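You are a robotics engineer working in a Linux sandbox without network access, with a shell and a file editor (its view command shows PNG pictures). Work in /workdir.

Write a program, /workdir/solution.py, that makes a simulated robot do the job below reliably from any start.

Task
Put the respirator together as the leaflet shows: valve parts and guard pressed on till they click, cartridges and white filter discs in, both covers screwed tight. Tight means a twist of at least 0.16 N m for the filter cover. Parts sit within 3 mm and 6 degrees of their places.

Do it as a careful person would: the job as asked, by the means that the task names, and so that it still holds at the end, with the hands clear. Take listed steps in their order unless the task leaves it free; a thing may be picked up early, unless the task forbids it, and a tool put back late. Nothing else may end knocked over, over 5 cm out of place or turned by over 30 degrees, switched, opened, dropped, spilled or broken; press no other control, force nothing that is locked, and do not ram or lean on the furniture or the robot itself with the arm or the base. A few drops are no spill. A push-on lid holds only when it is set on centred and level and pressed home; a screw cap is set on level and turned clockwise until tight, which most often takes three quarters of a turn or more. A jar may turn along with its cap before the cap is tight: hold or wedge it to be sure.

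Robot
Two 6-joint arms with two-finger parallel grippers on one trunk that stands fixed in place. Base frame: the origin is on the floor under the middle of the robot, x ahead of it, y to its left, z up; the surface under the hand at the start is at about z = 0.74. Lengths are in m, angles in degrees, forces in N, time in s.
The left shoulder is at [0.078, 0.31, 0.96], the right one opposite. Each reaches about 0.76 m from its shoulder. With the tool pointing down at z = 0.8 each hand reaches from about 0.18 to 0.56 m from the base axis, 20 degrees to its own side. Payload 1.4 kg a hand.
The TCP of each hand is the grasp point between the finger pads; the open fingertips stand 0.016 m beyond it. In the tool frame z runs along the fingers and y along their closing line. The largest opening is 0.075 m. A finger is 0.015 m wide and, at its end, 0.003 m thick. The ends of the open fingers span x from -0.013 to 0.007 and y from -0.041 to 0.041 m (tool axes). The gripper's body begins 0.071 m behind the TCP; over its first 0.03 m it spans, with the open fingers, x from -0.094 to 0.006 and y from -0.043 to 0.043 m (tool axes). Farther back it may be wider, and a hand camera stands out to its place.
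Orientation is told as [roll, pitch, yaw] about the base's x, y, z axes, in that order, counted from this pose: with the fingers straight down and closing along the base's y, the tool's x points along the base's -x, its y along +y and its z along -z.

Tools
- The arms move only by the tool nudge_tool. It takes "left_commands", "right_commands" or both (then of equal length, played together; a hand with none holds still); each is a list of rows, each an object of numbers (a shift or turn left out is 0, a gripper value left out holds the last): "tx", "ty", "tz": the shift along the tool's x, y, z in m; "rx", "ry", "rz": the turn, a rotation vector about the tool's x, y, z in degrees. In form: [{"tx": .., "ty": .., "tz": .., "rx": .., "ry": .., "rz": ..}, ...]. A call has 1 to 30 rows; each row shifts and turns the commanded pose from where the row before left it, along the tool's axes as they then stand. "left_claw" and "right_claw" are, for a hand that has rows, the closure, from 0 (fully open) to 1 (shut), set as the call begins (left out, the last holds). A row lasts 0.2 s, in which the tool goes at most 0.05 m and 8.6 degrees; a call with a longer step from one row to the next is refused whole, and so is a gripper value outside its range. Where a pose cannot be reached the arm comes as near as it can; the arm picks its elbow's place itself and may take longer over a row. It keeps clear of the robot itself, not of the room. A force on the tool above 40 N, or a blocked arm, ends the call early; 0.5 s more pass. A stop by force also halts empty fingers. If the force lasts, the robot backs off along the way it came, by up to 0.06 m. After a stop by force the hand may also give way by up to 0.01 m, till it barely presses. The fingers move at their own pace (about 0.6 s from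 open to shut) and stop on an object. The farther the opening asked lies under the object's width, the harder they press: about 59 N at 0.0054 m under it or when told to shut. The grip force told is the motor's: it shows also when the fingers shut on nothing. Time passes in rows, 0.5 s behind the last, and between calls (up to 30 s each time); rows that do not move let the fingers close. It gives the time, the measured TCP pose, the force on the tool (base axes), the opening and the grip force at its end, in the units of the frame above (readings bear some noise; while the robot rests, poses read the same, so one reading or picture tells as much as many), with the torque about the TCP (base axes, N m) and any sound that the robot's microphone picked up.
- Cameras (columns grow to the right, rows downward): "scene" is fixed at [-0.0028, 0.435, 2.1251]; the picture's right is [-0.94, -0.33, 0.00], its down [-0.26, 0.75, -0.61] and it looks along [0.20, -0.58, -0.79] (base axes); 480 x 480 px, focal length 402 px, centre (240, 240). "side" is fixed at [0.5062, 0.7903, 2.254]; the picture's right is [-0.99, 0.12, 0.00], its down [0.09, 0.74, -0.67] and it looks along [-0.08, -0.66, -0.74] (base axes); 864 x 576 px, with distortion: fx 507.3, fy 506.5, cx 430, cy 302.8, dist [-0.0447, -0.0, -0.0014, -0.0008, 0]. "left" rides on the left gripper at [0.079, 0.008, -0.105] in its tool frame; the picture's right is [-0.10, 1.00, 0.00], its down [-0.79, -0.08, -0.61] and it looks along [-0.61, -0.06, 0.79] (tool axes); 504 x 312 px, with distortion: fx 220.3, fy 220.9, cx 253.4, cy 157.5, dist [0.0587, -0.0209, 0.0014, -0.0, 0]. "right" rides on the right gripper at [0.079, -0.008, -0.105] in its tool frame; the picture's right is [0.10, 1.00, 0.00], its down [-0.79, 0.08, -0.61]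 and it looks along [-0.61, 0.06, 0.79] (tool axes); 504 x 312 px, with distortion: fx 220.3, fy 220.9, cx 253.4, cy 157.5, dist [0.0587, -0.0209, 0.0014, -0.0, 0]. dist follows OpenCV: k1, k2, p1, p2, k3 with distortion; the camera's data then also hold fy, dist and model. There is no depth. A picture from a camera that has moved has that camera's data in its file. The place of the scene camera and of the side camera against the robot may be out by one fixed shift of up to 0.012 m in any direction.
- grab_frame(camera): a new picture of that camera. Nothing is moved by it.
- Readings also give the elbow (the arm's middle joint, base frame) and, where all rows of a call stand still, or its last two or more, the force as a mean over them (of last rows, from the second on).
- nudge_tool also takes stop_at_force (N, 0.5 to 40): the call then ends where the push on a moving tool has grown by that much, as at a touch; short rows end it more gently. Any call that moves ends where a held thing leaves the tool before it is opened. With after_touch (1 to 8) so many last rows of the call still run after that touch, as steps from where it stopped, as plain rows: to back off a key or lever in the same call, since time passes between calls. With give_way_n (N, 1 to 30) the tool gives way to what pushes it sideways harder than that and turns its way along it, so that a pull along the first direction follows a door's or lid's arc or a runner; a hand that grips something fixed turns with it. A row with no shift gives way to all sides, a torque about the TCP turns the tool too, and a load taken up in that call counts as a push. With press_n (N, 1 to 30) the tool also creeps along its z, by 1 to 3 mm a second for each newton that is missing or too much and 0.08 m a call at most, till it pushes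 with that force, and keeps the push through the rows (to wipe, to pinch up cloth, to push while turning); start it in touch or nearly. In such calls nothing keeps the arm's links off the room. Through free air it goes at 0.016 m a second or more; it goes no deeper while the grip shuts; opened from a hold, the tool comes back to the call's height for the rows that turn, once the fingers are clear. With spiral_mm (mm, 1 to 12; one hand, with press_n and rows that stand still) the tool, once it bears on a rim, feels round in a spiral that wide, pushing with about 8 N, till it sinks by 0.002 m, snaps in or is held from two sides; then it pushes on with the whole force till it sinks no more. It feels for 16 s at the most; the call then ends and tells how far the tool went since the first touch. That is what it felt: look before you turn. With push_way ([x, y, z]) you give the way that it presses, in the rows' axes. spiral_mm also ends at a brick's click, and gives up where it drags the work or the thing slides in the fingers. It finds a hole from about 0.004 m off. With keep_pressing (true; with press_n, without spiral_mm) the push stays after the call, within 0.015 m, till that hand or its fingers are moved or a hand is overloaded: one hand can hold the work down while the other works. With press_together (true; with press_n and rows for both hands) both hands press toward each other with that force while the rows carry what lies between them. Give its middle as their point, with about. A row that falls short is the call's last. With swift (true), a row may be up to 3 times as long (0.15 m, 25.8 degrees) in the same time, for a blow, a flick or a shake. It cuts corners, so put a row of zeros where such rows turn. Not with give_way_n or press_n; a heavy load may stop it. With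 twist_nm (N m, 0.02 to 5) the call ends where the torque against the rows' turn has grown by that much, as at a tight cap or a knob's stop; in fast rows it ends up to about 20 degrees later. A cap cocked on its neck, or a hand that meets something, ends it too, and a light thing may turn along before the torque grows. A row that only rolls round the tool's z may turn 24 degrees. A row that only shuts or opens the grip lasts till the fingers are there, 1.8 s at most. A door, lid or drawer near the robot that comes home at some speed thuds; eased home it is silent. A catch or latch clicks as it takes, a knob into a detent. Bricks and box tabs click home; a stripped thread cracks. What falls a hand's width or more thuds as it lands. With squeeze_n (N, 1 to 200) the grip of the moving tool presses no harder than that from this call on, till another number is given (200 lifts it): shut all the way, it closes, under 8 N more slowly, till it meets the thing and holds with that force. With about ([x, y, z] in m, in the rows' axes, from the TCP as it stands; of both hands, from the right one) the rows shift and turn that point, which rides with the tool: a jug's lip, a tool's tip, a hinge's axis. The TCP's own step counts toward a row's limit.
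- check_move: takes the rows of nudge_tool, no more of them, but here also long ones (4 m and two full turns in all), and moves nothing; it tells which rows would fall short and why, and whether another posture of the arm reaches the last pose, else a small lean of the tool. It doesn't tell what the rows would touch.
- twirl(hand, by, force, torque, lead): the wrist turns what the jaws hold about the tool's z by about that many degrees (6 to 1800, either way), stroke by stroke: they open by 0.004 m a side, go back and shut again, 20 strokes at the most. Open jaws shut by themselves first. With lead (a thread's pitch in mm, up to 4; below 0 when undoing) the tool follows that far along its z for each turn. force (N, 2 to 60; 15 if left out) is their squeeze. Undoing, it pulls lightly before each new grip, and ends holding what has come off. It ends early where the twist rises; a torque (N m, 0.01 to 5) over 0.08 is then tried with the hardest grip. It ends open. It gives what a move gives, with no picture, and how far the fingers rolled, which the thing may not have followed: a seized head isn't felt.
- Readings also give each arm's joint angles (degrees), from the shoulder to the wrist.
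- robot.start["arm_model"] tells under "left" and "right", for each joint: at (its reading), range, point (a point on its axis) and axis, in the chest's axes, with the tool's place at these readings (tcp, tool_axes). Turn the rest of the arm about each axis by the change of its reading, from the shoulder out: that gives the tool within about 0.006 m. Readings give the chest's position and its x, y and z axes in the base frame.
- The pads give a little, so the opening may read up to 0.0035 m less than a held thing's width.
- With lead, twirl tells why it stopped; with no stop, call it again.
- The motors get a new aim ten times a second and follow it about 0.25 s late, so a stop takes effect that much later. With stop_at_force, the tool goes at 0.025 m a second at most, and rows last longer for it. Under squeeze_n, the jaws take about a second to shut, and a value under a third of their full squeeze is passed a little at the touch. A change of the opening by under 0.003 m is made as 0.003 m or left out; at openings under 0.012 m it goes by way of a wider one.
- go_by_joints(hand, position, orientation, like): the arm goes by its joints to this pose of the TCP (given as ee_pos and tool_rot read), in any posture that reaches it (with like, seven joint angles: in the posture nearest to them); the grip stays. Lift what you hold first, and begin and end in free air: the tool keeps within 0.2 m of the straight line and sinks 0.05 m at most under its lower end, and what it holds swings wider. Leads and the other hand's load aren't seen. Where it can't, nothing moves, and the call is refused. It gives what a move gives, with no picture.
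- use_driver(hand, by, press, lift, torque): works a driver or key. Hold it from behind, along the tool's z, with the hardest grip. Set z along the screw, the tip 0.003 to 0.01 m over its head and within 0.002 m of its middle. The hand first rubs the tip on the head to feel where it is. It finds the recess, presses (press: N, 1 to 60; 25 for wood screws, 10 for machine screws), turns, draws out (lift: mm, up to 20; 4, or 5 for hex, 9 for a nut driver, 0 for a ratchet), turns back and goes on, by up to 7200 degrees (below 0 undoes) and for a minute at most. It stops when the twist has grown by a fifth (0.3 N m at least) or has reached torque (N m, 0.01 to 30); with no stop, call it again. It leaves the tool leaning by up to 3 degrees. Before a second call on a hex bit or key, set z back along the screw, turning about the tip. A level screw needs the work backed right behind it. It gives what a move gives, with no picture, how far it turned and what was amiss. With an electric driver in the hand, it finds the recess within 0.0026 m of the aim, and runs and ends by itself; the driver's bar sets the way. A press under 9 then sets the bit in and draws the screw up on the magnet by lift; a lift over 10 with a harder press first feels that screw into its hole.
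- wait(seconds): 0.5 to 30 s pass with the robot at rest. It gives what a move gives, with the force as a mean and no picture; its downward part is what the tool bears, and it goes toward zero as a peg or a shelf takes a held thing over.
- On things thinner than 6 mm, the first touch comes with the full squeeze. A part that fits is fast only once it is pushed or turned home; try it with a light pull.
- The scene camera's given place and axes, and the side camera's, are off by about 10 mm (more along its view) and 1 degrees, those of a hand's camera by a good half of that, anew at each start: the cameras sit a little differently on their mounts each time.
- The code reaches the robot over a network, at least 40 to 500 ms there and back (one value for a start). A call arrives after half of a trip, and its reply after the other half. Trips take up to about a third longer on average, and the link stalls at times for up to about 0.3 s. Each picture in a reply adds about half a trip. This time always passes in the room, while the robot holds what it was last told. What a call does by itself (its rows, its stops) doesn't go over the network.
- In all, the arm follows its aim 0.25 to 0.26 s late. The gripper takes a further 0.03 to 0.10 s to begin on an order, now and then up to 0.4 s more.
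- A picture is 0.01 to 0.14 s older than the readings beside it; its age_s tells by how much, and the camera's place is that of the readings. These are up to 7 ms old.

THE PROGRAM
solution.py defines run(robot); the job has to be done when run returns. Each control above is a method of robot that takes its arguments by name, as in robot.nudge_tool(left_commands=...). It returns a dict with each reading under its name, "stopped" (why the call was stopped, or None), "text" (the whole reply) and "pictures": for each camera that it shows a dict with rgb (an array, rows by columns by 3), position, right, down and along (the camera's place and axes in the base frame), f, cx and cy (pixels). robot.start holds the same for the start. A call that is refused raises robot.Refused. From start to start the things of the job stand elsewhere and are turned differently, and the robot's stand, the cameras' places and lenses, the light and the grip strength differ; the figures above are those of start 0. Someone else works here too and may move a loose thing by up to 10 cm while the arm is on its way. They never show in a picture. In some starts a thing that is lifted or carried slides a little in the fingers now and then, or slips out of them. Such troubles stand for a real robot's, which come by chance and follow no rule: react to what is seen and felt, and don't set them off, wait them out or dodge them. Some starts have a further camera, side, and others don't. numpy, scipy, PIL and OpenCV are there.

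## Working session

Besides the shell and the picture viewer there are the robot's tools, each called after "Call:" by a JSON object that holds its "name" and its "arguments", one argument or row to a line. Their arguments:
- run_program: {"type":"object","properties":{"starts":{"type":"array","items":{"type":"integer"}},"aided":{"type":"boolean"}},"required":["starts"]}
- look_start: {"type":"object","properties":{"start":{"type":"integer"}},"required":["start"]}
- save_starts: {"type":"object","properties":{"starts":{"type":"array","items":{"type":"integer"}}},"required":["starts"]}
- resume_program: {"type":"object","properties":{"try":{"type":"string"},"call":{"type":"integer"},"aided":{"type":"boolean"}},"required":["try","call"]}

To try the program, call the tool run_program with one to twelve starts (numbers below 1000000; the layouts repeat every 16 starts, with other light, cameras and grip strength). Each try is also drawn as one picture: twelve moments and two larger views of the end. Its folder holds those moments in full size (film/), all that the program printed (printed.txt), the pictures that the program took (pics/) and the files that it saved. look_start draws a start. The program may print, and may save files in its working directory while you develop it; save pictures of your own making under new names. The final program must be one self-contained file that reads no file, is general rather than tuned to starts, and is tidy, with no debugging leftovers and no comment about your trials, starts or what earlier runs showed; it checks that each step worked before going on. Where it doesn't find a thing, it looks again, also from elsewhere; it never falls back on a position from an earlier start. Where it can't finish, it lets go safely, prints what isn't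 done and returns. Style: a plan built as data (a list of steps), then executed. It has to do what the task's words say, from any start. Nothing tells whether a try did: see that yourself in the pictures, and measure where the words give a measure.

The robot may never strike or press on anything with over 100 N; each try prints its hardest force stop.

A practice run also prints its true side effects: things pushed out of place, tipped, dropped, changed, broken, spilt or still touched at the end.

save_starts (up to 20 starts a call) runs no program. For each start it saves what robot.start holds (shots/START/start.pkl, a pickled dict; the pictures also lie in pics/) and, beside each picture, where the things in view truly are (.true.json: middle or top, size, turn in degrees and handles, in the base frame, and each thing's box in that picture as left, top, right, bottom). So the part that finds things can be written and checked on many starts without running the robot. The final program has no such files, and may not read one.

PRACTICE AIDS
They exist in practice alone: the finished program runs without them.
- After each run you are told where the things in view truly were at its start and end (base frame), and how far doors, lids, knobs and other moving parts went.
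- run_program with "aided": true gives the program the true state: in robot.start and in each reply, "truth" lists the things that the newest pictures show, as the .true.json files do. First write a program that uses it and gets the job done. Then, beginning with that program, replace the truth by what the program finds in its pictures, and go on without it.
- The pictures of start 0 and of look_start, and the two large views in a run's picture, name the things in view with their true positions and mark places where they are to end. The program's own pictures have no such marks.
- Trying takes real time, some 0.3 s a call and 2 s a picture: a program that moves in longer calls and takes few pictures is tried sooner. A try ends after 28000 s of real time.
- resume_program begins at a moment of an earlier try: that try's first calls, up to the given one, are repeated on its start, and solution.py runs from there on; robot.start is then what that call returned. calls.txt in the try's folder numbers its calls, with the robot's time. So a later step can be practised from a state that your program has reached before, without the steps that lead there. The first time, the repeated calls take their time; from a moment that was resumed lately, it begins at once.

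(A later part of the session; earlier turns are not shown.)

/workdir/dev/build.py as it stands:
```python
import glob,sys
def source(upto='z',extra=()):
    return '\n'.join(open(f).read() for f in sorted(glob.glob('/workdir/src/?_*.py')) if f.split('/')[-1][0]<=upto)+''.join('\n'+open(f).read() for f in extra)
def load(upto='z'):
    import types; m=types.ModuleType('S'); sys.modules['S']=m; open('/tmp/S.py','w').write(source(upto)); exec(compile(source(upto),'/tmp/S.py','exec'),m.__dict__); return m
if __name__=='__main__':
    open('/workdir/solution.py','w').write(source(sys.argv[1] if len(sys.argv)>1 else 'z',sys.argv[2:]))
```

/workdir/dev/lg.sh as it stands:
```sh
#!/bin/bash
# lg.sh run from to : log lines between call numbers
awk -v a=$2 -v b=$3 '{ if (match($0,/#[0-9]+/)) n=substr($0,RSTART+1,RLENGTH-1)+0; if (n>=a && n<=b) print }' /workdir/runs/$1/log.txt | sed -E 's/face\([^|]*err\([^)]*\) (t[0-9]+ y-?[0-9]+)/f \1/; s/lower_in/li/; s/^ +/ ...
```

```bash
cd /workdir && cat src/b_shapes.py src/d_sight.py
```

```text
# ---------------------------------------------------------------- the things' shapes

TABLE_Z, BOARD_Z, STAND_Z = 0.740, 0.748, 0.7565
BOARD_HALF = np.array([0.15, 0.33])
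BOARD_STANDS = (((-0.095, 0.075), 0.021), ((-0.05, 0.265), 0.02), ((-0.05, -0.265), 0.02))   # places and radii
LEAFLET_LEAN = 34 * DEG
BODY_FRONT, BODY_TOP = 0.155, 0.835

# Each stuff with the mix of red, green and blue that falls off at its border.
# Where two stuffs meet, the one listed first tells what to look for.
DARK = (-0.33, -0.33, -0.33)
STUFFS = {"b": (-1, 0, 1),        # blue
          "o": (1, -1, 0),        # orange
          "t": (-1, 0.5, 0.5),    # teal
          "r": DARK,              # the cartridge's rings and the seat's holes
          "c": (0.6, -0.5, -0.6),  # the cartridge's brown band
          "w": (-0.35, 0, 0.95),  # white, and bright metal
          "n": DARK,              # inside the facepiece's tubes
          "k": DARK,              # black
          "d": (-1, 0, 0.5),      # the facepiece's grey dome
          "x": (0, 0, 0)}         # anything else
ELSE = len(STUFFS) - 1
CONTRAST = np.array(list(STUFFS.values()), np.float32)


class Lathe:
    """A turned solid. Its profile lists (radius, height) in mm, with a stuff for each stretch;
    'rims' are the corners and 'walls' the stretches that show as outlines; 'fine' rims show only from near."""

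    def __init__(self, profile, stuffs, rims=(), walls=(), at=(0, 0, 0), stretch=1.0, fine=()):
        self.profile = np.array(profile, float) * MM
        self.stuffs = np.array([list(STUFFS).index(s) for s in stuffs])
        self.rims, self.walls, self.fine = list(rims), walls, list(fine)
        self.at = np.array(at, float) * MM
        self.scale = np.array([1, stretch, 1])
        self.r0, self.z0 = self.profile[:-1].T
        run, rise = np.diff(self.profile, axis=0).T
        self.rise = np.where(rise == 0, 1e-6, rise)
        self.slope = run / self.rise

    def hit(self, eye, rays):
        """How far along each ray it is met first, and the stuff there."""
        c, d = (eye - self.at) / self.scale, rays / self.scale
        radius, growth = self.r0 + self.slope * (c[2] - self.z0), self.slope * d[:, 2:]
        a = (d[:, :2] ** 2).sum(1, keepdims=True) - growth ** 2
        b = d[:, :2] @ c[:2, None] - radius * growth
        with np.errstate(all="ignore"):
            root = np.sqrt(b ** 2 - a * (c[:2] @ c[:2] - radius ** 2))
            t = np.stack([(-b - root) / a, (root - b) / a])
            share = (c[2] + t * d[:, 2:] - self.z0) / self.rise
            t = np.where((t > 0) & (share >= 0) & (share <= 1), t, np.inf).min(0)
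        return t.min(1), self.stuffs[t.argmin(1)]

    def outline(self, eye, spacing):
        """Points on its rims and silhouettes as seen from the eye, with their tangents."""
        points, tangents = [np.zeros((0, 3))], [np.zeros((0, 3))]
        near = spacing < 5 * MM * np.sqrt(abs(eye[2]) / norm(eye))
        for radius, z in self.profile[self.rims + self.fine if near else self.rims]:
            a = np.linspace(0, 2 * np.pi, int(np.clip(2 * np.pi * radius / spacing, 10, 72)), False)
            points.append(np.c_[radius * np.cos(a), radius * np.sin(a), z + 0 * a])
            tangents.append(np.c_[-np.sin(a), np.cos(a), 0 * a])
        c = eye - self.at
        for i in self.walls:
            cosine = (self.r0[i] + self.slope[i] * (c[2] - self.z0[i])) / max(np.hypot(c[0], c[1]), 1e-6)
            count = int(np.clip(abs(self.rise[i]) / spacing, 1, 12))
            up = (np.arange(count) + 0.5) / count * self.rise[i]
            for side in (1, -1) if abs(cosine) < 1 else ():
                a = np.arctan2(c[1], c[0]) + side * np.arccos(cosine)
                along = np.array([self.slope[i] * np.cos(a), self.slope[i] * np.sin(a), 1])
                points.append([self.r0[i] * np.cos(a), self.r0[i] * np.sin(a), self.z0[i]] + np.outer(up, along))
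                tangents.append(np.tile(along, (count, 1)))
        return np.vstack(points) + self.at, np.vstack(tangents)


def valve_disc(radius, stuff):
    return [Lathe([(0, 12), (6.3, 12), (6.3, 0.8), (radius, 0.8), (radius, 0), (0, 0)], stuff * 5, [1, 3], [1])]


def drum(radius, low, high, stuffs):
    return [Lathe([(0, high), (radius, high), (radius, low), (0, low)], stuffs, [1, 2], [1])]


def mound(radius, height, at, stretch):
    a = np.array([90, 60, 35, 15, 0]) * DEG
    profile = np.c_[radius * np.cos(a), height * np.sin(a)].tolist() + [(radius, -at[2])]
    return Lathe(profile, "ddddd", at=at, stretch=stretch)


CUP_AT = [np.array([48.0, 10.0, 78.0]), np.array([-48.0, 10.0, 78.0])]
PORT_AT = np.array([0, -51.6, 56.6])
PORT, CUPS = ("port",), ("first cup", "second cup")
SITES = {site: at * [MM, MM, 0] for site, at in zip(PORT + CUPS, [PORT_AT] + CUP_AT)}
RUBBER, KNOB = ("orange", "blue"), 12.6 * MM
RING_RADII = (5, 10, 15, 20, 24.45)
SHAPES = {
    "facepiece": [Lathe([(0, -26), (30.6, -26), (30.6, 0), (31.2, 0), (31.2, -26.2), (27, -26.3), (15, -58)],
                        "nnkkkk", [2, 3, 4], [3], at) for at in CUP_AT]
    + [Lathe([(0, -7), (12.6, -7), (12.6, 0), (16.2, 0), (16.2, -6.4), (19.5, -6.4), (19.5, -25), (19.5, -45)],
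             "nnkkkkk", [2, 3, 5], [3, 5], PORT_AT),
       mound(56.4, 35.3, (0, -15.5, 13.5), 0.93), mound(38.4, 56.8, (0, 15.8, 1.6), 1.42)],
    "seat": [Lathe([(0, 22), (2.7, 22), (2.7, 14), (15.1, 14), (15.1, 5), (11.5, 5), (11.5, 0), (0, 0)],
                   "w" * 7, [3, 4, 6], [3, 5])]
    + [Lathe([(0, 14.05), (2.8, 14.05)], "r", [1], at=(8.5 * np.cos(a), 8.5 * np.sin(a), 0))
       for a in np.arange(6) * 60 * DEG],
    "orange": valve_disc(13.5, "o"),
    "guard": drum(19.65, 0, 32.6, "kkk"),
    "blue": valve_disc(15.9, "b"),
    "cartridge": [Lathe([(0, 26)] + [(r + d, 26) for r in RING_RADII for d in (-1, 1)]
                        + [(28.5, 26), (28.9, 24.2), (28.9, 2), (28.9, 0), (0, 0)],
                        "wr" * 5 + "wwcwx", range(11, 14), [12], fine=range(3, 11))],
    "white": drum(28.2, -0.9, 3.2, "www"),
    "cover": [Lathe([(0, 31.9), (25.4, 31.9), (34.7, 31.9), (34.7, 0), (31.5, 0)], "xttt", [1, 2, 3], [2])],
}
RADIUS = {"facepiece": 0.085, "seat": 0.015, "orange": 0.0135, "guard": 0.02, "blue": 0.016,
          "cartridge": 0.029, "white": 0.0285, "cover": 0.035}
HEIGHT = {"facepiece": 0.078, "seat": 0.022, "orange": 0.012, "guard": 0.034, "blue": 0.012,
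          "cartridge": 0.026, "white": 0.006, "cover": 0.033}
# Discs that cover the facepiece seen from above: centre and radius in mm, and whether it stands on them.
FOOTPRINT = [((0, -13, 0), 56, True), ((0, 35, 0), 36, True), (PORT_AT, 20, False)] + [(at, 35, False) for at in CUP_AT]
NAMES = {"facepiece": "facepiece", "seat": "valve seat", "orange": "orange valve disc", "guard": "valve guard",
         "blue": "blue valve disc", "cartridge": "cartridge", "white": "white filter disc", "cover": "filter cover"}

# The right hand's two fingers in mm, with y counted outward from the finger's inner face:
# the edges that its camera sees, and the other corners.
FINGER_EDGES = np.array([
    [[-30.14, 0.25, -13.63], [-7.53, -0.04, 13.23], [3.88, 0.17, 14.04], [5.58, 2.04, 13.04],
     [4.61, 7.58, -13.64], [4.44, 19.8, -42.6]],
    [[-26.88, 0.38, -10.78], [-6.53, -0.04, 13.73], [5.0, 0.05, 14.33], [5.84, 1.87, 13.45],
     [6.6, 6.54, -14.96], [7.72, 17.55, -43.87]]])
FINGER_BACK = np.array([[-59, 0, -47], [-59, 10, -47], [6, 0, -66], [6, 24, -66], [6, 22, -48], [-59, 0, -66]])


def finger_points(hand, which, opening, corners):
    """Corners of a finger in the tool's frame."""
    points = np.array(corners) * MM + [0, opening / 2, 0]
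    return points * [1, (1 - 2 * which) * SIDE[hand], 1]


def box(low, high):
    return np.array([[x, y, z] for x in (low[0], high[0]) for y in (low[1], high[1]) for z in (low[2], high[2])]) * MM


def hand_hulls(hand, opening):
    """Convex lumps that make up a hand, in the tool's frame: fingers, carriage, rail, motor and camera."""
    lumps = []
    for which, edges in enumerate(FINGER_EDGES):
        lumps.append(finger_points(hand, which, opening, np.vstack([edges[:5], [[6, 0, -14]]])))
        lumps.append(finger_points(hand, which, opening, np.vstack([edges[[0, 4, 5]], [[6, 0, -14]], FINGER_BACK])))
    half = opening / 2 / MM + 26
    return lumps + [box((-88, -half, -75), (6, half, -47)), box((-94, -43, -101), (6, 43, -66)),
                    box((-74, -30, -170), (-14, 30, -101)), box((66, -24, -133), (101, 24, -100))]


def filled(lump, steps=5):
    """Points all over a convex lump."""
    i, j = np.triu_indices(len(lump), 1)
    shares = np.arange(1, steps)[:, None, None] / steps
    return np.vstack([lump, (lump[i] * shares + lump[j] * (1 - shares)).reshape(-1, 3)])

# ---------------------------------------------------------------- measuring in pictures

def sample(image, pixels, how=cv2.INTER_LINEAR):
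    return cv2.remap(image, pixels.astype(np.float32), None, how, borderMode=cv2.BORDER_REPLICATE)


class View:
    """One picture of a hand camera."""

    def __init__(self, tool, picture, tools):
        self.tool, self.camera, self.belief = tool, tool.camera, tool.belief
        self.rgb = picture["rgb"].astype(np.float32)
        self.size = np.array(self.rgb.shape[1::-1])
        self.focal = np.array([picture["f"], picture.get("fy", picture["f"])])
        self.centre = np.array([picture["cx"], picture["cy"]]) - 0.5
        self.dist = np.array(picture.get("dist", np.zeros(5)), float)
        self.tools, self.q = tools, tool.q
        self.blind = np.zeros(self.rgb.shape[:2], np.uint8)
        self.found = {}     # for each thing, which points of its outline were found

    @property
    def eye(self):
        """Where the camera was, by what is known of the arm now."""
        return forward(self.tool.hand, self.q + self.tool.error[:6])[0] @ self.camera.local

    def project(self, points):
        """Pixels of points given in the camera's frame."""
        x, y = np.moveaxis(points[..., :2] / np.maximum(points[..., 2:], 0.004), -1, 0)
        k1, k2, p1, p2, k3 = self.dist
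        r = np.minimum(x * x + y * y, 2.2)
        scale = 1 + r * (k1 + r * (k2 + r * k3)) + np.clip(2 * (p1 * y + p2 * x), -0.02, 0.02)
        return np.stack([x * scale + p2 * r, y * scale + p1 * r], -1) * self.focal + self.centre

    def rays(self, pixels):
        """Directions in the camera's frame."""
        rays = np.c_[(pixels - self.centre) / self.focal, np.ones(len(pixels))]
        for _ in range(4):
            rays[:, :2] += (pixels - self.project(rays)) / self.focal
        return rays

    def flow(self, pose, points):
        """Pixels of a thing's points, and how they move with a step of its pose in the camera's frame."""
        pixels = self.project(pose(points))
        moves = [self.project(pose.nudged(step * 1e-5)(points)) - pixels for step in np.eye(6)]
        return pixels, np.stack(moves, -1) * 1e5

    def mask_hands(self):
        """Blinds the picture where a hand or the other arm is in the way."""
        self.blind[:] = 0
        to_camera = self.camera.pose.inv()
        for tool in self.tools:
            lumps = hand_hulls(tool.hand, tool.opening)
            if tool is self.tool:
                lumps = map(tool.pose, lumps[:4] + [box((-94, -62, -130), (7, 62, -60))])
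            else:
                joints = forward(tool.hand, tool.q + tool.error[:6])[2]
                cube = box((-35,) * 3, (35,) * 3)
                lumps = [*map(tool.pose, lumps + [box((-10, -30, -150), (100, 30, -85))]),
                         *(np.vstack([joints[i] + cube, joints[j] + cube]) for i, j in ((1, 2), (2, 3), (3, 5)))]
            for lump in lumps:
                points = to_camera(filled(lump, 6))
                points = points[points[:, 2] > 0.008]
                if len(points) > 2:
                    cv2.fillConvexPoly(self.blind, cv2.convexHull(self.project(points).round().astype(np.int32)), 1)
        self.blind[[0, -1]] = self.blind[:, [0, -1]] = 1
        self.blind = cv2.dilate(self.blind, np.ones((7, 7), np.uint8))

    def open_at(self, pixels):
        return sample(self.blind, pixels.reshape(len(pixels), -1, 2), cv2.INTER_NEAREST).reshape(pixels.shape[:-1]) == 0

    def cast(self, rays, own=None, own_pose=None):
        """For rays in the camera's frame: how far they go, what stuff they meet and whether it is the own part's."""
        far, stuff, mine = np.full(len(rays), np.inf), np.full(len(rays), ELSE), np.zeros(len(rays), bool)
        units = rays / np.linalg.norm(rays, axis=1, keepdims=True)
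        to_camera = self.camera.pose.inv()
        for part in self.belief.parts:
            riding = part.firm and part.parent is own
            pose = own_pose if part is own else own_pose @ part.local if riding else to_camera @ part.pose
            middle = pose(UP * HEIGHT[part.kind] / 2)
            near = np.flatnonzero(middle @ middle - (units @ middle) ** 2 < RADIUS[part.kind] ** 2 * 1.2
                                  + HEIGHT[part.kind] ** 2 / 4)
            unsquash = np.linalg.inv(part.squash)
            for lathe in SHAPES[part.kind] if len(near) else ():
                t, met = lathe.hit(pose.inv().t @ unsquash, rays[near] @ pose.R @ unsquash)
                first = t < far[near]
                far[near[first]], stuff[near[first]], mine[near[first]] = t[first], met[first], part is own or riding
        return far, stuff, mine

    def normals(self, pose, points, tangents):
        along = self.project(pose(points + 1e-5 * tangents)) - self.project(pose(points))
        return along[:, ::-1] * [1, -1] / np.maximum(np.linalg.norm(along, axis=1, keepdims=True), 1e-12)

    def outline(self, part, pose):
        """The borders of a part that should show at this pose in the camera's frame: their points,
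        their normals in the picture, pointing away from the telling stuff, and that stuff."""
        spacing = 3 * max(pose.t[2], 0.08) / self.focal[0]
        points, tangents = [], []
        for piece in [part] + [each for each in self.belief.parts if each.firm and each.parent is part]:
            local = Pose() if piece is part else piece.local
            for lathe in SHAPES[piece.kind]:
                places, ways = lathe.outline(np.linalg.solve(piece.squash, (pose @ local).inv().t), spacing)
                points.append(local(places @ piece.squash))
                tangents.append(ways @ piece.squash @ local.R.T)
        points, tangents = np.vstack(points), np.vstack(tangents)
        pixels, normals = self.project(pose(points)), self.normals(pose, points, tangents)
        inside = (pose(points)[:, 2] > 0.02) & (np.abs(pixels - self.centre) < self.size / 2 + 20).all(1)
        points, pixels, normals = points[inside], pixels[inside], normals[inside]
        if not len(points):
            return points, normals, np.zeros(0, int)
        rays = np.vstack([pose(points), self.rays(pixels - 0.3 * normals), self.rays(pixels + 0.3 * normals)])
        far, stuff, mine = (each.reshape(3, -1) for each in self.cast(rays, part, pose))
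        behind = stuff[1] < stuff[2]
        shown = (far[0] > 0.992) & (stuff[1] != stuff[2]) & (mine[1] | mine[2])
        return points[shown], np.where(behind[:, None], normals, -normals)[shown], stuff[1:].min(0)[shown]

    def snap(self, pose, spread, points, normals, stuffs):
        """The step, among those that the spread allows, which lays an outline best onto the picture."""
        some = slice(None, None, 1 + len(points) // 90)
        points, normals, stuffs = points[some], normals[some], stuffs[some]
        pixels, flow = self.flow(pose, points)
        root = np.linalg.cholesky(spread + 1e-12 * np.eye(6))
        _, sizes, modes = np.linalg.svd((flow @ root).reshape(-1, 6) / np.sqrt(len(points)), full_matrices=False)
        steps, sizes = root @ modes[:4].T / sizes[:4], sizes[:4]
        best, reach = np.zeros(4), np.minimum(3.5 * sizes, 45)
        while reach.max() > 1.6:
            pitch = 1.0
            while np.prod(2 * (reach // pitch) + 1) > 2500:
                pitch *= 1.2
            grid = np.meshgrid(*[np.arange(-(r // pitch), r // pitch + 1) * pitch for r in reach])
            tries = best + np.stack(grid, -1).reshape(-1, 4)
            places = pixels + np.einsum("nij,hj->hni", flow @ steps, tries)
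            soft = cv2.GaussianBlur(self.rgb, (0, 0), 0.6 * pitch)
            aside = normals * max(1.2, 0.8 * pitch)
            fall = ((sample(soft, places - aside) - sample(soft, places + aside)) * CONTRAST[stuffs]).sum(-1)
            score = (np.tanh(fall / 20) * self.open_at(places)).mean(1) - 0.004 * ((tries / sizes) ** 2).sum(1)
            best, reach = tries[score.argmax()], np.minimum(reach, 1.5 * pitch)
        return steps @ best

    def borders(self, pixels, normals, stuffs, reach):
        """How far along each normal the nearest fitting border lies, and how strong it is."""
        offsets = np.arange(-reach - 1.5, reach + 1.6, 0.25)
        places = pixels[:, None] + offsets[:, None] * normals[:, None]
        profile = (sample(self.rgb, places, cv2.INTER_CUBIC) * CONTRAST[stuffs][:, None]).sum(-1)
        fall = -4 * gaussian_filter1d(profile, 2.5, axis=1, order=1, mode="nearest")[:, 5:-5]
        before, at, after = fall[:, :-2], fall[:, 1:-1], fall[:, 2:]
        offsets = offsets[6:-6]
        score = np.where((at > before) & (at >= after), at, 0) * np.exp(-0.5 * (offsets / reach) ** 2)
        pick = np.arange(len(score)), score.argmax(1)
        bend = np.minimum(before[pick] - 2 * at[pick] + after[pick], -1e-6)
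        found = offsets[pick[1]] + np.clip(0.125 * (before[pick] - after[pick]) / bend, -0.2, 0.2)
        return found, np.where(score[pick] > 2, at[pick], 0)

    def fit(self, thing, outline, sigmas=None, least=None, count=0):
        """Lays an outline onto the picture and tells the filter if enough of it is found: the more,
        the less sure its place was. Returns whether it was, or None where too little of it is in sight.
        With sigmas, it is sought only that far from its place; least and count are the share and the
        number of its points that must be found."""
        prior = thing.against(self.camera)[0]
        if sigmas is None:
            spread = thing.spread(self.camera)
        else:
            root = turned(self.camera.pose.R.T, np.diag(sigmas))
            spread = root @ root.T
        points, normals, stuffs = outline(prior)
        if len(points) < 10 or self.open_at(self.project(prior(points))).sum() < 10:
            return None
        flow = self.flow(prior, points)[1].reshape(-1, 6)
        unsure = np.sqrt(np.mean(np.sum(flow @ spread * flow, 1)))
        least = least or np.interp(unsure, [1.5, 5], [0.5, 0.6] if len(points) > 150 else [0.55, 0.72])
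        step = self.snap(prior, spread, points, normals, stuffs)
        points, normals, stuffs = outline(prior.nudged(step))
        if len(points) < 10:
            return None
        certainty = np.linalg.inv(spread + 1e-12 * np.eye(6))
        for reach in (3, 2.5, 1.75, 1.5):
            pose = prior.nudged(step)
            pixels, flow = self.flow(pose, points)
            offsets, strength = self.borders(pixels, normals, stuffs, reach)
            shown = self.open_at(pixels)
            # Besides the pose, each stuff may look a little too wide, and the whole a little shifted.
            slack = np.c_[(stuffs[:, None] == np.unique(stuffs)) * 0.35, normals * 0.2]
            rows = np.c_[np.einsum("ni,nij->nj", normals, flow), slack]
            weights = shown * np.clip(strength / 12, 0, 1) ** 2 / 0.45 ** 2 / (1 + (offsets / (0.35 * reach)) ** 2)
            A, b = rows.T * weights @ rows, rows.T * weights @ offsets
            through = A[:6, 6:] @ np.linalg.inv(A[6:, 6:] + np.eye(slack.shape[1]))
            A, b = A[:6, :6] - through @ A[6:, :6], b[:6] - through @ b[6:]
            step = step + np.linalg.solve(A + certainty, b - certainty @ step)
        if shown.sum() < max(10, 0.25 * len(shown)):
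            return None
        found = self.found[thing] = ((strength > 2.5) & (np.abs(offsets) < 1.1))[shown]
        if step @ certainty @ step > 45 or found.mean() < least or found.sum() < count:
            return False
        sizes, ways = np.linalg.eigh(A)
        sizes = np.sqrt(np.maximum(sizes, 1e-3))
        self.belief.observe(thing, self.camera, pose, (ways * sizes).T, ways.T @ b / sizes)
        return True

    def measure(self, part, *demands, **more):
        return self.fit(part, lambda pose: self.outline(part, pose), *demands, **more)

    def measure_fingers(self):
        """The empty, open fingers tell how the camera sits on its hand."""
        tool = self.tool
        stations = np.r_[np.linspace(0.05, 0.95, 14), 1.2, 1.5, 1.8, 2.5, np.linspace(3.08, 3.9, 8), np.linspace(4.1, 4.9, 12)]
        points, tangents = [], []
        for which, edges in enumerate(FINGER_EDGES):
            corners = finger_points(tool.hand, which, tool.opening, edges)
            along = np.diff(corners, axis=0)[stations.astype(int)]
            points.append(corners[stations.astype(int)] + along * (stations % 1)[:, None])
            tangents.append(along * (1 - 2 * which) * SIDE[tool.hand])
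        points, tangents = np.vstack(points), np.vstack(tangents)
        black = np.full(len(points), list(STUFFS).index("k"))
        self.blind[:] = 0
        self.fit(tool, lambda pose: (points, self.normals(pose, points, tangents), black))
        self.mask_hands()
```

```bash
cd /workdir && grep -E '^(>>|!!)|sweep|stopped|heard' runs/031_start23/log.txt | sed -n '8,200p' | grep -v '>> #[0-9]* \(recover\|set_fork\)' | grep -v 'yaw 1[0-9][0-9] \|!! #[0-9]* tighten' | cut -c1-190 | head -80
```

```text
>> #194 put_down (404 -221 776) t=963 real=1103
>> #211 fit set the other cover on t=987 real=1140
>> #214 take right cover lean 8 turn 0 cost 5.5 t=990 real=1144
>> #240 lower_in second cup in hand(3.7 -0.3 24.6)(-8 0 -57) t=1018 real=1170
>> #271 catch_thread  t=1046 real=1217
     #274 sweep F(2.0 1.2 3.4) Tz 0.08 moved(0.0 -0.2 -0.2) yaw -29 w68.8 g9
>> #279 tighten  t=1056 real=1234
>> #293 stroke left lean 0 162 deg, turned 29 fork 76 t=1079 real=1254
     #312 sweep F(3.7 -4.0 3.6) Tz 0.05 moved(-1.5 1.5 -0.8) yaw -161 w69.2 g8
>> #319 stroke left lean 0 162 deg, turned 191 fork 76 t=1115 real=1299
!! #345 stroke: the filter cover has moved
>> #350 tighten  t=1162 real=1364
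>> #367 stroke left lean 0 162 deg, turned 191 fork 76 t=1195 real=1391
     #386 sweep F(5.0 -5.0 3.6) Tz 0.06 moved(-2.7 0.8 -1.1) yaw -160 w69.2 g8
>> #393 stroke left lean 0 162 deg, turned 351 fork 76 t=1234 real=1455
     #423 sweep F(3.7 -3.3 3.4) Tz 0.03 moved(-0.8 3.9 -1.6) yaw -161 w69.6 g8
>> #430 stroke left lean 0 162 deg, turned 513 fork 76 t=1287 real=1549
!! #455 stroke: the filter cover has moved
>> #460 tighten  t=1332 real=1627
>> #478 stroke left lean 0 162 deg, turned 513 fork 76 t=1366 real=1654
!! #506 stroke: the filter cover has moved
>> #511 tighten  t=1412 real=1720
>> #528 stroke left lean 0 162 deg, turned 513 fork 76 t=1445 real=1746
!! #555 stroke: the filter cover has moved
>> #560 tighten  t=1489 real=1808
>> #580 stroke left lean 0 162 deg, turned 513 fork 76 t=1526 real=1835
     #600 sweep F(4.8 -5.0 4.3) Tz 0.07 moved(-0.2 0.2 -1.8) yaw -161 w69.6 g8
>> #609 stroke left lean 0 162 deg, turned 674 fork 76 t=1567 real=1883
!! #638 stroke: the filter cover has moved
>> #643 tighten  t=1617 real=1950
>> #667 stroke left lean 0 162 deg, turned 674 fork 76 t=1658 real=1980
!! #690 stroke: the filter cover has moved
>> #696 tighten  t=1696 real=2031
>> #721 stroke left lean 0 162 deg, turned 674 fork 76 t=1738 real=2062
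   #741 nudge_tool {'stopped': 'stopped in row 13 (left hand): the torque grew by the amount asked; the commanded pose is now the measured one', 'stopped in row 13 (left hand)': 'the torque 
     #741 sweep F(0.7 -0.8 -0.3) Tz -0.06 moved(0.8 -1.7 0.2) yaw -65 w68.8 g27
>> #748 stroke left lean 0 162 deg, turned 739 fork 76 t=1774 real=2105
     #749 sweep F(4.7 -4.6 0.0) Tz -0.04 moved(1.0 -3.5 1.8) yaw 64 w75.1 g0
   #767 nudge_tool {'stopped': 'stopped in row 3 (left hand): the torque grew by the amount asked; the commanded pose is now the measured one', 'stopped in row 3 (left hand)': 'the torque gr
     #767 sweep F(4.7 -3.0 1.7) Tz -0.11 moved(7.0 1.7 0.4) yaw -8 w68.8 g27
>> #780 tighten  t=1819 real=2144
>> #811 stroke right lean 0 162 deg, turned 29 fork 76 t=1862 real=2174
     #829 sweep F(4.4 2.5 2.5) Tz 0.06 moved(-2.7 -0.2 -2.2) yaw -161 w68.8 g6
>> #835 stroke right lean 0 162 deg, turned 191 fork 76 t=1896 real=2219
     #855 sweep F(3.7 2.5 1.7) Tz 0.12 moved(-2.4 -0.4 -3.2) yaw -161 w68.8 g6
>> #863 stroke right lean 0 162 deg, turned 352 fork 76 t=1938 real=2293
     #888 sweep F(4.3 2.9 2.1) Tz 0.08 moved(-3.6 -0.2 -2.9) yaw -161 w68.8 g6
>> #896 stroke right lean 0 162 deg, turned 514 fork 76 t=1985 real=2369
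!! #922 stroke: the filter cover has moved
>> #928 tighten  t=2033 real=2445
>> #952 stroke right lean 0 162 deg, turned 514 fork 76 t=2073 real=2469
     #979 sweep F(3.8 2.5 3.0) Tz 0.11 moved(-1.3 2.6 -2.7) yaw -161 w68.4 g6
>> #985 stroke right lean 0 162 deg, turned 675 fork 76 t=2119 real=2532
   #1010 nudge_tool {'stopped': 'stopped in row 15 (right hand): the torque grew by the amount asked; the commanded pose is now the measured one', 'stopped in row 15 (right hand)': 'the torq
     #1010 sweep F(-0.7 0.1 0.0) Tz 0.01 moved(-3.6 0.5 -0.5) yaw -79 w68.8 g27
!! #1013 stroke: the filter cover has moved
>> #1018 tighten  t=2166 real=2595
>> #1106 tighten  t=2339 real=2712
>> #1197 tighten  t=2504 real=2818
>> #1285 tighten  t=2668 real=2932
>> #1373 tighten  t=2831 real=3047
>> #1461 tighten  t=2993 real=3157
```

```bash
cd /workdir && bash dev/lg.sh 031_start23 736 779 230 | grep -v nudge_tool; bash dev/lg.sh 031_start23 1005 1017 230| grep -v nudge_tool;  python3 dev/jq.py 031_start23 left 739 770 | cut -c1-120 | sed -n '1,4p;22,40p'
```

```text
#738 come_round:1481 l cove on(-0.4 -0.4 68.1) t0.9 true(-0.6 0.3 69.5) t0 y0 s84 | cove on(0.5 -0.1 75.0) t1.1 true(0.1 0.7 74.5) t0 y153 s83 F(4 -4 2) w75.1
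 #739 come_round F(2.1 -2.0 0.0) Tz 0.02 moved(-0.2 -0.1 -0.0) yaw 0 w69.2 g8
 #741 sweep F(0.7 -0.8 -0.3) Tz -0.06 moved(0.8 -1.7 0.2) yaw -65 w68.8 g27
 #742 relax F(-6.6 6.2 0.3) Tz 0.01 moved(-0.0 0.1 -0.1) yaw -0 w68.8 g27
#744 stroke:1758 r cove on(0.5 -0.1 75.0) t1.1 true(0.6 -0.1 74.5) t0 y154 s-,- | cove on(-0.4 -0.4 68.1) t0.9 true(-0.1 0.5 69.5) t0 y301 s-,- F(-0 0 0) w75.1
 trim (0.0 0.0 8.0) -> (-2.1 -0.1 -1.5) 2
 trim (-2.1 -0.1 6.5) -> (-1.1 -0.1 -1.9) 1
 trim (-1.1 -0.1 7.1) -> (0.3 -0.1 -0.4) 1
>> #748 stroke left lean 0 162 deg, turned 739 fork 76 t=1774 real=2105
 #749 sweep F(4.7 -4.6 0.0) Tz -0.04 moved(1.0 -3.5 1.8) yaw 64 w75.1 g0
#750 stroke:1745 l cove on(-0.4 -0.4 67.9) t0.9 true(-0.1 0.5 69.5) t0 y301 s95 | cove on(0.5 -0.1 75.0) t1.1 true(0.6 -0.1 74.5) t0 y154 s87 F(5 -5 0) w75.1
 trim (-2.9 2.4 -3.7) -> (0.9 -0.7 -1.9) 1
#752 come_round:1476 l cove on(-0.4 -0.4 67.9) t0.9 true(-0.1 0.5 69.5) t0 y301 s93 | cove on(0.5 -0.1 75.0) t1.1 true(0.6 -0.1 74.5) t0 y154 s83 F(-0 -1 2) w75.1
 line_up (0.2 -1.0 -8.3) -> (-1.2 0.1 -4.8) 5
 sink (-1.2 0.1 -5.8) -> (0.6 0.1 5.2) 2
 trim (0.5 0.1 -0.1) -> (0.5 0.1 -0.1) 0
 trim (0.4 0.1 -5.4) -> (-0.8 -0.1 -2.7) 3
 trim (-0.9 -0.1 -8.0) -> (0.1 -0.0 1.4) 1
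#764 come_round:1481 l cove on(-0.4 -0.4 67.7) t0.9 true(-0.1 0.5 69.5) t0 y301 s85 | cove on(0.5 -0.1 75.0) t1.1 true(0.6 -0.1 74.5) t0 y154 s78 F(-5 3 0) w75.1
 #765 come_round F(-4.2 3.1 0.1) Tz 0.00 moved(0.5 -0.4 -0.1) yaw -0 w69.2 g7
 #767 sweep F(4.7 -3.0 1.7) Tz -0.11 moved(7.0 1.7 0.4) yaw -8 w68.8 g27
 #768 relax F(5.1 -2.9 1.4) Tz -0.06 moved(0.2 0.2 0.1) yaw -0 w68.8 g27
#770 stroke:1758 r cove on(0.5 -0.1 75.0) t1.1 true(-0.6 0.5 75.5) t0 y170 s46!,46!,40! | cove on(-0.4 -0.4 67.7) t0.9 true(-0.2 1.3 69.5) t0 y301 s-,- F(-0 0 0) w75.1
 trim (0.0 0.0 8.0) -> (-1.2 -0.0 -0.5) 2
 trim (-1.2 -0.0 7.5) -> (-1.6 -0.1 -0.1) 1
 trim (-1.6 -0.1 8.9) -> (-3.1 -0.2 -3.0) 2
#776 tighten:1790 l cove on(-0.4 -0.4 67.7) t0.8 true(-0.2 1.3 69.5) t0 y301 s95 | cove on(0.5 -0.1 75.0) t1.2 true(-0.6 0.5 75.5) t0 y170 s86 F(-3 2 0) w75.1
#1007 come_round:1481 r cove on(0.4 -0.0 69.0) t1.1 true(-0.6 -0.0 69.5) t0 y255 s83 | cove on(-0.0 -0.3 69.0) t0.7 true(-0.1 0.6 69.5) t0 y301 s-,- F(-2 -2 -0) w75.1
 #1008 come_round F(-2.5 -2.2 0.3) Tz -0.02 moved(-1.1 -0.7 0.1) yaw 0 w69.2 g7
 #1010 sweep F(-0.7 0.1 0.0) Tz 0.01 moved(-3.6 0.5 -0.5) yaw -79 w68.8 g27
 #1011 relax F(-3.0 -1.5 -1.0) Tz 0.01 moved(-0.1 0.1 0.0) yaw -0 w68.8 g27
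#1013 stroke:1758 l cove on(-0.0 -0.3 69.0) t0.7 true(0.4 0.2 69.5) t0 y300 s61!,16!,47! | cove on(0.4 -0.0 69.1) t1.1 true(0.6 0.4 69.5) t0 y180 s-,- F(-0 -0 -0) w75.1
!! #1013 stroke: the filter cover has moved
!! #1013 tighten: the filter cover has moved
>> #1013 recover  t=2158 real=2591
739 9 q 38.36 48.38 65.52 67.98 88.73 82.62  lag -0.18 -0.34 -1.23  0.96 -0.39 -0.35 
740 4 q 38.37 48.36 65.55 67.97 88.73 82.62  lag -0.18 -0.32 -1.27  0.98 -0.39 -0.36 
741 29 q 42.43 56.56 50.44 72.48 88.91 20.93  lag  0.00  0.00  0.00  0.00  0.00  0.00 stopped in row 13 (left hand): the
742 3 q 42.40 56.54 50.50 72.44 88.91 20.91  lag  0.03 -0.08 -0.06 -0.11  0.00  0.03 
763 5 q 38.14 50.69 62.01 70.80 88.07 81.91  lag -0.09  0.71 -0.33 -0.28 -0.20 -0.11 
765 9 q 38.16 50.90 61.65 70.95 88.08 81.83  lag -0.12  0.50  0.03 -0.43 -0.21 -0.04 
766 4 q 38.18 50.93 61.57 71.00 88.07 81.85  lag -0.14  0.46  0.11 -0.48 -0.21 -0.06 
767 29 q 38.33 53.29 56.93 72.71 89.61 73.70  lag  0.00  0.00  0.00  0.00  0.00  0.00 stopped in row 3 (left hand): the 
768 3 q 38.37 53.24 56.97 72.69 89.70 73.73  lag -0.03 -0.06 -0.04 -0.13 -0.09 -0.04 
769 4 q 38.36 53.22 57.01 72.67 89.69 73.83  lag -0.03 -0.03 -0.08 -0.11 -0.09 -0.13 
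```

```bash
cd /workdir && python3 - <<'E'
import pickle
L=pickle.load(open('runs/031_start23/log.pkl','rb')); n=0
for name,kw,r in L[1:]:
    n+='refused' not in r
    if n in (738,744,764,770,776,1007,1013):
        for t in r['truth']:
            if 'cover' in t['name'] or 'facepiece' in t['name']: print(n,{k:v for k,v in t.items() if k not in('box','size')} if n==776 else (t['name'][-5:],t['centre'],t['yaw'],t['tilt']))
    if n in (741,767): print(r['text'][:700].replace('\n',' ; '))
E
ls runs/031_start23 | head; tail -5 runs/031_start23/printed.txt
```

```text
738 ('piece', [0.391, -0.07, 0.787], 86.0, 0)
738 ('cover', [0.384, -0.022, 0.834], 86.0, 0)
738 ('cover', [0.377, -0.117, 0.839], -121.0, 0)
time: 1765.1 ; left_ee_pos: [0.3818, -0.0197, 0.8509] ; left_tool_rot: [-1.2, -0.1, -21.5] ; left_ft_force: [0.7, -0.8, -0.3] ; left_torque: [0.12, 0.03, -0.06] ; left_gripper_width: 0.0688 ; left_grip_force: 26.9 ; left_joint angles: [42.4, 56.5, 0.0, 50.4, 72.5, 88.9, 20.9] ; left_elbow: [0.2371, 0.138, 1.1062] ; right_ee_pos: [0.3736, -0.1267, 0.8415] ; right_tool_rot: [-23.6, -73.8, 110.1] ; right_ft_force: [-0.2, 0.3, -0.9] ; right_torque: [-0.03, 0.06, 0.0] ; right_gripper_width: 0.0751 ; right_grip_force: 0.0 ; right_joint angles: [4.7, 23.3, 0.0, 137.9, -11.9, 17.4, -64.8] ; right_elbow: [0.184, -0.2901, 1.203] ; left joints allow a turn about the tool's z of: [140.0, -100.0] ; chest position: [0.0, -0.0, 0.96] ; chest a
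744 ('piece', [0.387, -0.071, 0.787], 80.0, 0)
744 ('cover', [0.385, -0.022, 0.834], 21.0, 0)
744 ('cover', [0.369, -0.116, 0.839], -126.0, 0)
764 ('piece', [0.387, -0.071, 0.787], 80.0, 0)
764 ('cover', [0.385, -0.022, 0.834], 21.0, 0)
764 ('cover', [0.369, -0.116, 0.839], -126.0, 0)
time: 1797.3 ; left_ee_pos: [0.3921, -0.0179, 0.8504] ; left_tool_rot: [2.7, 1.2, 35.4] ; left_ft_force: [4.7, -3.0, 1.7] ; left_torque: [0.02, -0.11, -0.11] ; left_gripper_width: 0.0688 ; left_grip_force: 27.3 ; left_joint angles: [38.3, 53.3, 0.0, 56.9, 72.7, 89.6, 73.7] ; left_elbow: [0.242, 0.1559, 1.118] ; right_ee_pos: [0.3683, -0.1255, 0.8405] ; right_tool_rot: [-18.7, -74.4, 105.7] ; right_ft_force: [-0.6, 0.3, 0.1] ; right_torque: [0.0, 0.02, -0.04] ; right_gripper_width: 0.0751 ; right_grip_force: 0.1 ; right_joint angles: [4.9, 23.3, 0.0, 138.0, -10.7, 17.0, -64.6] ; right_elbow: [0.184, -0.2892, 1.2029] ; left joints allow a turn about the tool's z of: [200.0, -40.0] ; chest position: [0.0, -0.0, 0.96] ; chest axes: 
770 ('piece', [0.389, -0.068, 0.787], 72.0, 0)
770 ('cover', [0.393, -0.019, 0.834], 13.0, 0)
770 ('cover', [0.364, -0.111, 0.84], -118.0, 0)
776 {'name': 'respirator facepiece', 'centre': [0.389, -0.068, 0.787], 'yaw': 72.0, 'tilt': 0, 'foot_top_z': [0.748, 0.826]}
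776 {'name': 'filter cover', 'centre': [0.393, -0.019, 0.834], 'yaw': 13.0, 'tilt': 0, 'foot_top_z': [0.817, 0.85]}
776 {'name': 'filter cover', 'centre': [0.364, -0.111, 0.84], 'yaw': -118.0, 'tilt': 0, 'foot_top_z': [0.823, 0.856]}
1007 ('piece', [0.392, -0.064, 0.787], 74.0, 0)
1007 ('cover', [0.395, -0.015, 0.834], 15.0, 0)
1007 ('cover', [0.369, -0.108, 0.834], -31.0, 0)
1013 ('piece', [0.394, -0.067, 0.787], 70.0, 0)
1013 ('cover', [0.401, -0.018, 0.834], 10.0, 0)
1013 ('cover', [0.368, -0.108, 0.834], -110.0, 0)
calls.txt
film
film.png
log.pkl
log.txt
ops.pkl
pics
printed.txt
solution.py
states.pkl
screw the other cover tight: cannot find the facepiece
screw the other cover tight: cannot find the facepiece
screw the other cover tight: cannot find the facepiece
screw the other cover tight: cannot find the facepiece
Not done: screw the other cover tight
```

```bash
cd /workdir && cat src/e_find.py; bash dev/lg.sh 031_start23 1013 1050 150 | head -20; bash dev/lg.sh 031_start23 922 952 150 | grep -v 'trim\|line_up'
```

```text
# ---------------------------------------------------------------- finding things in pictures

CELL = 2 * MM
GRID_X, GRID_Y = 0.1 + np.arange(350) * CELL, -0.6 + np.arange(600) * CELL
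GRID = np.dstack(np.meshgrid(GRID_X, GRID_Y, indexing="ij"))
COMPASS = np.c_[np.cos(np.arange(16) * np.pi / 8), np.sin(np.arange(16) * np.pi / 8)]
# How a round thing stands out: the mix of log red, green and blue that is higher on it and by how much,
# the radii that show this colour, a radius just outside, and the heights of its top and its foot (mm).
LOOKS = {"blue": ((-0.3, -0.7, 1), 0.4, (0, 10), 20, 3, 0),
         "orange": ((1, -1, 0), 0.25, (0, 8), 18, 3, 0),
         "cover": ((-1, 1, 0), 0.5, (29,), 40, 32, 0),
         "white": ((0, 0, 1), 0.3, (0, 12, 23), 34, 3, -3),
         "seat": ((0, 0, 1), 0.2, (3, 13), 20, 14, 0),
         "guard": ((-0.3, -0.4, -0.3), 0.4, (0, 16), 25, 33, 0),
         "cup": ((-1, 0, 0), 0.5, (14, 26), 37, 0, -34),
         "port": ((-1, 0, 0), 0.4, (6, 13), 24, 0, -20)}


def moved(image, offset):
    """A map whose cells hold what lies at this offset from them."""
    shift = np.float32([[1, 0, -offset[1] / CELL], [0, 1, -offset[0] / CELL]])
    return cv2.warpAffine(image, shift, image.shape[::-1], flags=cv2.INTER_NEAREST, borderValue=np.nan)


class Overhead:
    """A view laid flat, to search it for things that stand upright."""

    def __init__(self, view):
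        self.view, self.eye = view, view.eye
        self.logs = np.log(view.rgb + 10)

    def flat(self, image, z, zoom=1):
        """The image on the plane at height z; not a number where it does not show that."""
        points = self.eye.inv()(np.insert(GRID[2::5, 2::5], 2, z, axis=2))
        pixels = cv2.resize(self.view.project(points).astype(np.float32), None, fx=5 * zoom, fy=5 * zoom)
        depth = cv2.resize(points[..., 2].astype(np.float32), None, fx=5 * zoom, fy=5 * zoom)
        hidden = (sample(self.view.blind, pixels, cv2.INTER_NEAREST) > 0) | (depth < 0.05) | (depth > 0.5)
        return np.where(hidden, np.float32("nan"), sample(image, pixels))

    def rings(self, z):
        """How much the picture looks like circles within circles round each cell."""
        grey = self.flat(self.logs.mean(2), z, 2)
        slope = cv2.Sobel(grey, -1, 0, 1) + 1j * cv2.Sobel(grey, -1, 1, 0)
        with np.errstate(invalid="ignore"):
            grain = np.nan_to_num(slope ** 2 / (np.abs(slope) ** 2 + 0.15 ** 2))
        offsets = np.arange(-13, 14)[:, None] + 1j * np.arange(-13, 14)
        kernel = (np.abs(np.abs(offsets) - 7.5) < 5) * np.exp(2j * np.angle(offsets))
        return sum(cv2.filter2D(cv2.resize(part(grain), None, fx=0.5, fy=0.5, interpolation=cv2.INTER_AREA), -1, part(kernel))
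                   for part in (np.real, np.imag)) / np.abs(kernel).sum()

    def likeness(self, kind, z):
        """For each cell, from 0 to about 1: how much it looks as if such a thing stood there with its foot at z."""
        if kind == "cartridge":
            return self.rings(z + HEIGHT[kind]) / 0.6
        mix, step, inner, outer, top, foot = LOOKS[kind]
        colour = self.logs @ np.float32(mix)
        upper, lower = self.flat(colour, z + top * MM), self.flat(colour, z + foot * MM)
        total, count = 0, 0
        for way in COMPASS * MM:
            inside = np.min([moved(upper, way * radius) for radius in inner], 0)
            facing = (self.eye.t[0] - GRID_X[:, None]) * way[0] + (self.eye.t[1] - GRID_Y) * way[1] > 0
            rise = inside - np.where(facing, moved(lower, way * outer), moved(upper, way * outer))
            total, count = total + np.nan_to_num(np.clip(rise / step, 0, 1)), count + np.isfinite(rise)
        return cv2.GaussianBlur(total / np.maximum(count, 14), (0, 0), 1)

    def places(self, kind):
        """The likeliest poses of a loose part."""
        z = BOARD_Z + (0.005 if kind == "white" else -0.001)
        score = self.likeness(kind, z)
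        peaks = (score >= 0.72) & (score == cv2.dilate(score, np.ones((21, 21))))
        return [Pose([*place, z]) for place in GRID[peaks][np.argsort(-score[peaks])[:4]]]

    def facepiece_places(self, tops):
        """The likeliest pose of the facepiece, given for each site what shows there and at what height."""
        maps = {top: self.likeness(top[0], BOARD_Z + top[1]) for top in set(tops.values())}
        best, places = 0.6, []
        for yaw in np.arange(0, 360, 5) * DEG:
            turn = rot(UP * yaw)
            scores = np.nan_to_num([moved(maps[top], turn @ SITES[site]) for site, top in tops.items()])
            score = (scores.sum(0) + scores.min(0)) / 4
            if score.max() > best:
                best, places = score.max(), [Pose([*GRID.reshape(-1, 2)[score.argmax()], BOARD_Z], turn)]
        return places


def find_furniture(views):
    """From the survey's views: the board's pose, and a height map of all that stays in its place."""
    stack = np.array([[each.flat(each.logs[..., colour].copy(), BOARD_Z) for colour in range(3)]
                      for each in map(Overhead, views)])
    red, green, blue = np.ma.median(np.ma.masked_invalid(stack), axis=0).filled(0)
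    wood, best = np.clip(red - blue, 0.1, 0.4), -np.inf
    offsets = np.dstack(np.meshgrid(np.arange(-110, 111), np.arange(-180, 181), indexing="ij")) * CELL
    for yaw in np.arange(-12, 12.1, 0.5) * DEG:
        turn = rot(UP * yaw)
        kernel = np.float32((np.abs(offsets @ turn[:2, :2]) < BOARD_HALF).all(2))
        score = cv2.filter2D(wood, -1, kernel / kernel.sum(), borderType=cv2.BORDER_CONSTANT)
        if score.max() > best:
            best, board = score.max(), Pose([*GRID.reshape(-1, 2)[score.argmax()], BOARD_Z], turn)

    local = (GRID - board.t[:2]) @ board.R[:2, :2]
    on_board = (np.abs(local) < BOARD_HALF).all(2)
    heights = np.where(on_board, BOARD_Z, TABLE_Z)
    for place, radius in BOARD_STANDS:
        heights[np.linalg.norm(local - place, axis=2) < radius] = STAND_Z
    heights[GRID_X < BODY_FRONT] = BODY_TOP

    behind = (local[..., 0] > BOARD_HALF[0] + 0.004) & (np.abs(local[..., 1]) < 0.35)
    paper = cv2.morphologyEx(np.uint8(behind & (blue > np.median(green[on_board]) - 0.08)), cv2.MORPH_OPEN, np.ones((5, 25)))
    x, y = local[(paper > 0) if paper.sum() > 1500 else behind].T
    foot = np.percentile(x, 0.5)
    ends = np.percentile(y[x < foot + 0.03], [0, 100]) + [-0.01, 0.01]
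    slope = np.clip((local[..., 0] - foot) / np.tan(LEAFLET_LEAN), 0, 0.27)
    leaflet = TABLE_Z + slope * (local[..., 1] > ends[0]) * (local[..., 1] < ends[1])
    return board, np.float32(np.maximum(heights, leaflet))
#1013 stroke:1758 l cove on(-0.0 -0.3 69.0) t0.7 true(0.4 0.2 69.5) t0 y300 s61!,16!,47! | cove on(0.4 -0.0 69.1) t1.1 true(0.6 0.4 69.5) t0 y180 s-,-
!! #1013 stroke: the filter cover has moved
!! #1013 tighten: the filter cover has moved
>> #1013 recover  t=2158 real=2591
>> #1018 tighten  t=2166 real=2595
#1021 search r fa323/1
#1023 search r fa323/2
#1026 search l fa0/3
#1028 search l fa0/3
#1031 search r fa0/3
#1034 search l fa0/3
#1037 search r fa0/3
#1039 search r fa0/3
#1041 search r fa0/3
#1044 search l fa0/3
#1046 search l fa0/3
#1048 search l fa0/3
#922 come_round:1481 r cove on(0.4 -0.1 71.1) t1.1 true(-9.1 5.2 58.5) t14 y53 s9!,9!,25! | cove on(0.0 -0.3 69.0) t0.6 true(-11.2 5.9 77.5) t14 y299 
!! #922 stroke: the filter cover has moved
!! #922 tighten: the filter cover has moved
>> #922 recover  t=2024 real=2433
>> #928 tighten  t=2033 real=2445
#931 search r fa311/0
#933 tighten:1780 r cove on(0.4 -0.1 71.0) t1.1 true(0.3 0.3 71.5) t0 y52 s90 | cove on(0.1 -0.3 69.0) t0.6 true(-0.1 0.6 69.5) t0 y300 s98 F(-3 -2 0)
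>> #933 set_fork  t=2050 real=2455
#936 set_fork:1727 l cove on(0.0 -0.3 69.0) t0.7 true(-0.1 0.6 69.5) t0 y300 s71 | cove on(0.4 -0.1 70.9) t1.1 true(0.3 0.3 71.5) t0 y52 s-,- F(1 2 2)
#944 set_fork:1727 l cove on(0.0 -0.3 69.0) t0.7 true(-0.1 0.6 69.5) t0 y300 s84 | cove on(0.4 -0.1 70.9) t1.1 true(0.3 0.3 71.5) t0 y52 s-,- F(5 2 -2
#950 set_fork:1727 l cove on(0.1 -0.2 69.0) t0.7 true(-0.1 0.6 69.5) t0 y300 s82 | cove on(0.4 -0.1 70.9) t1.1 true(0.3 0.3 71.5) t0 y52 s-,- F(6 2 -2
#952 set_fork:1727 l cove on(0.0 -0.3 69.0) t0.7 true(-0.1 0.6 69.5) t0 y300 s51!,48!,64 | cove on(0.4 -0.1 70.9) t1.1 true(0.3 0.3 71.5) t0 y52 s-,- 
>> #952 stroke right lean 0 162 deg, turned 514 fork 76 t=2073 real=2469
```

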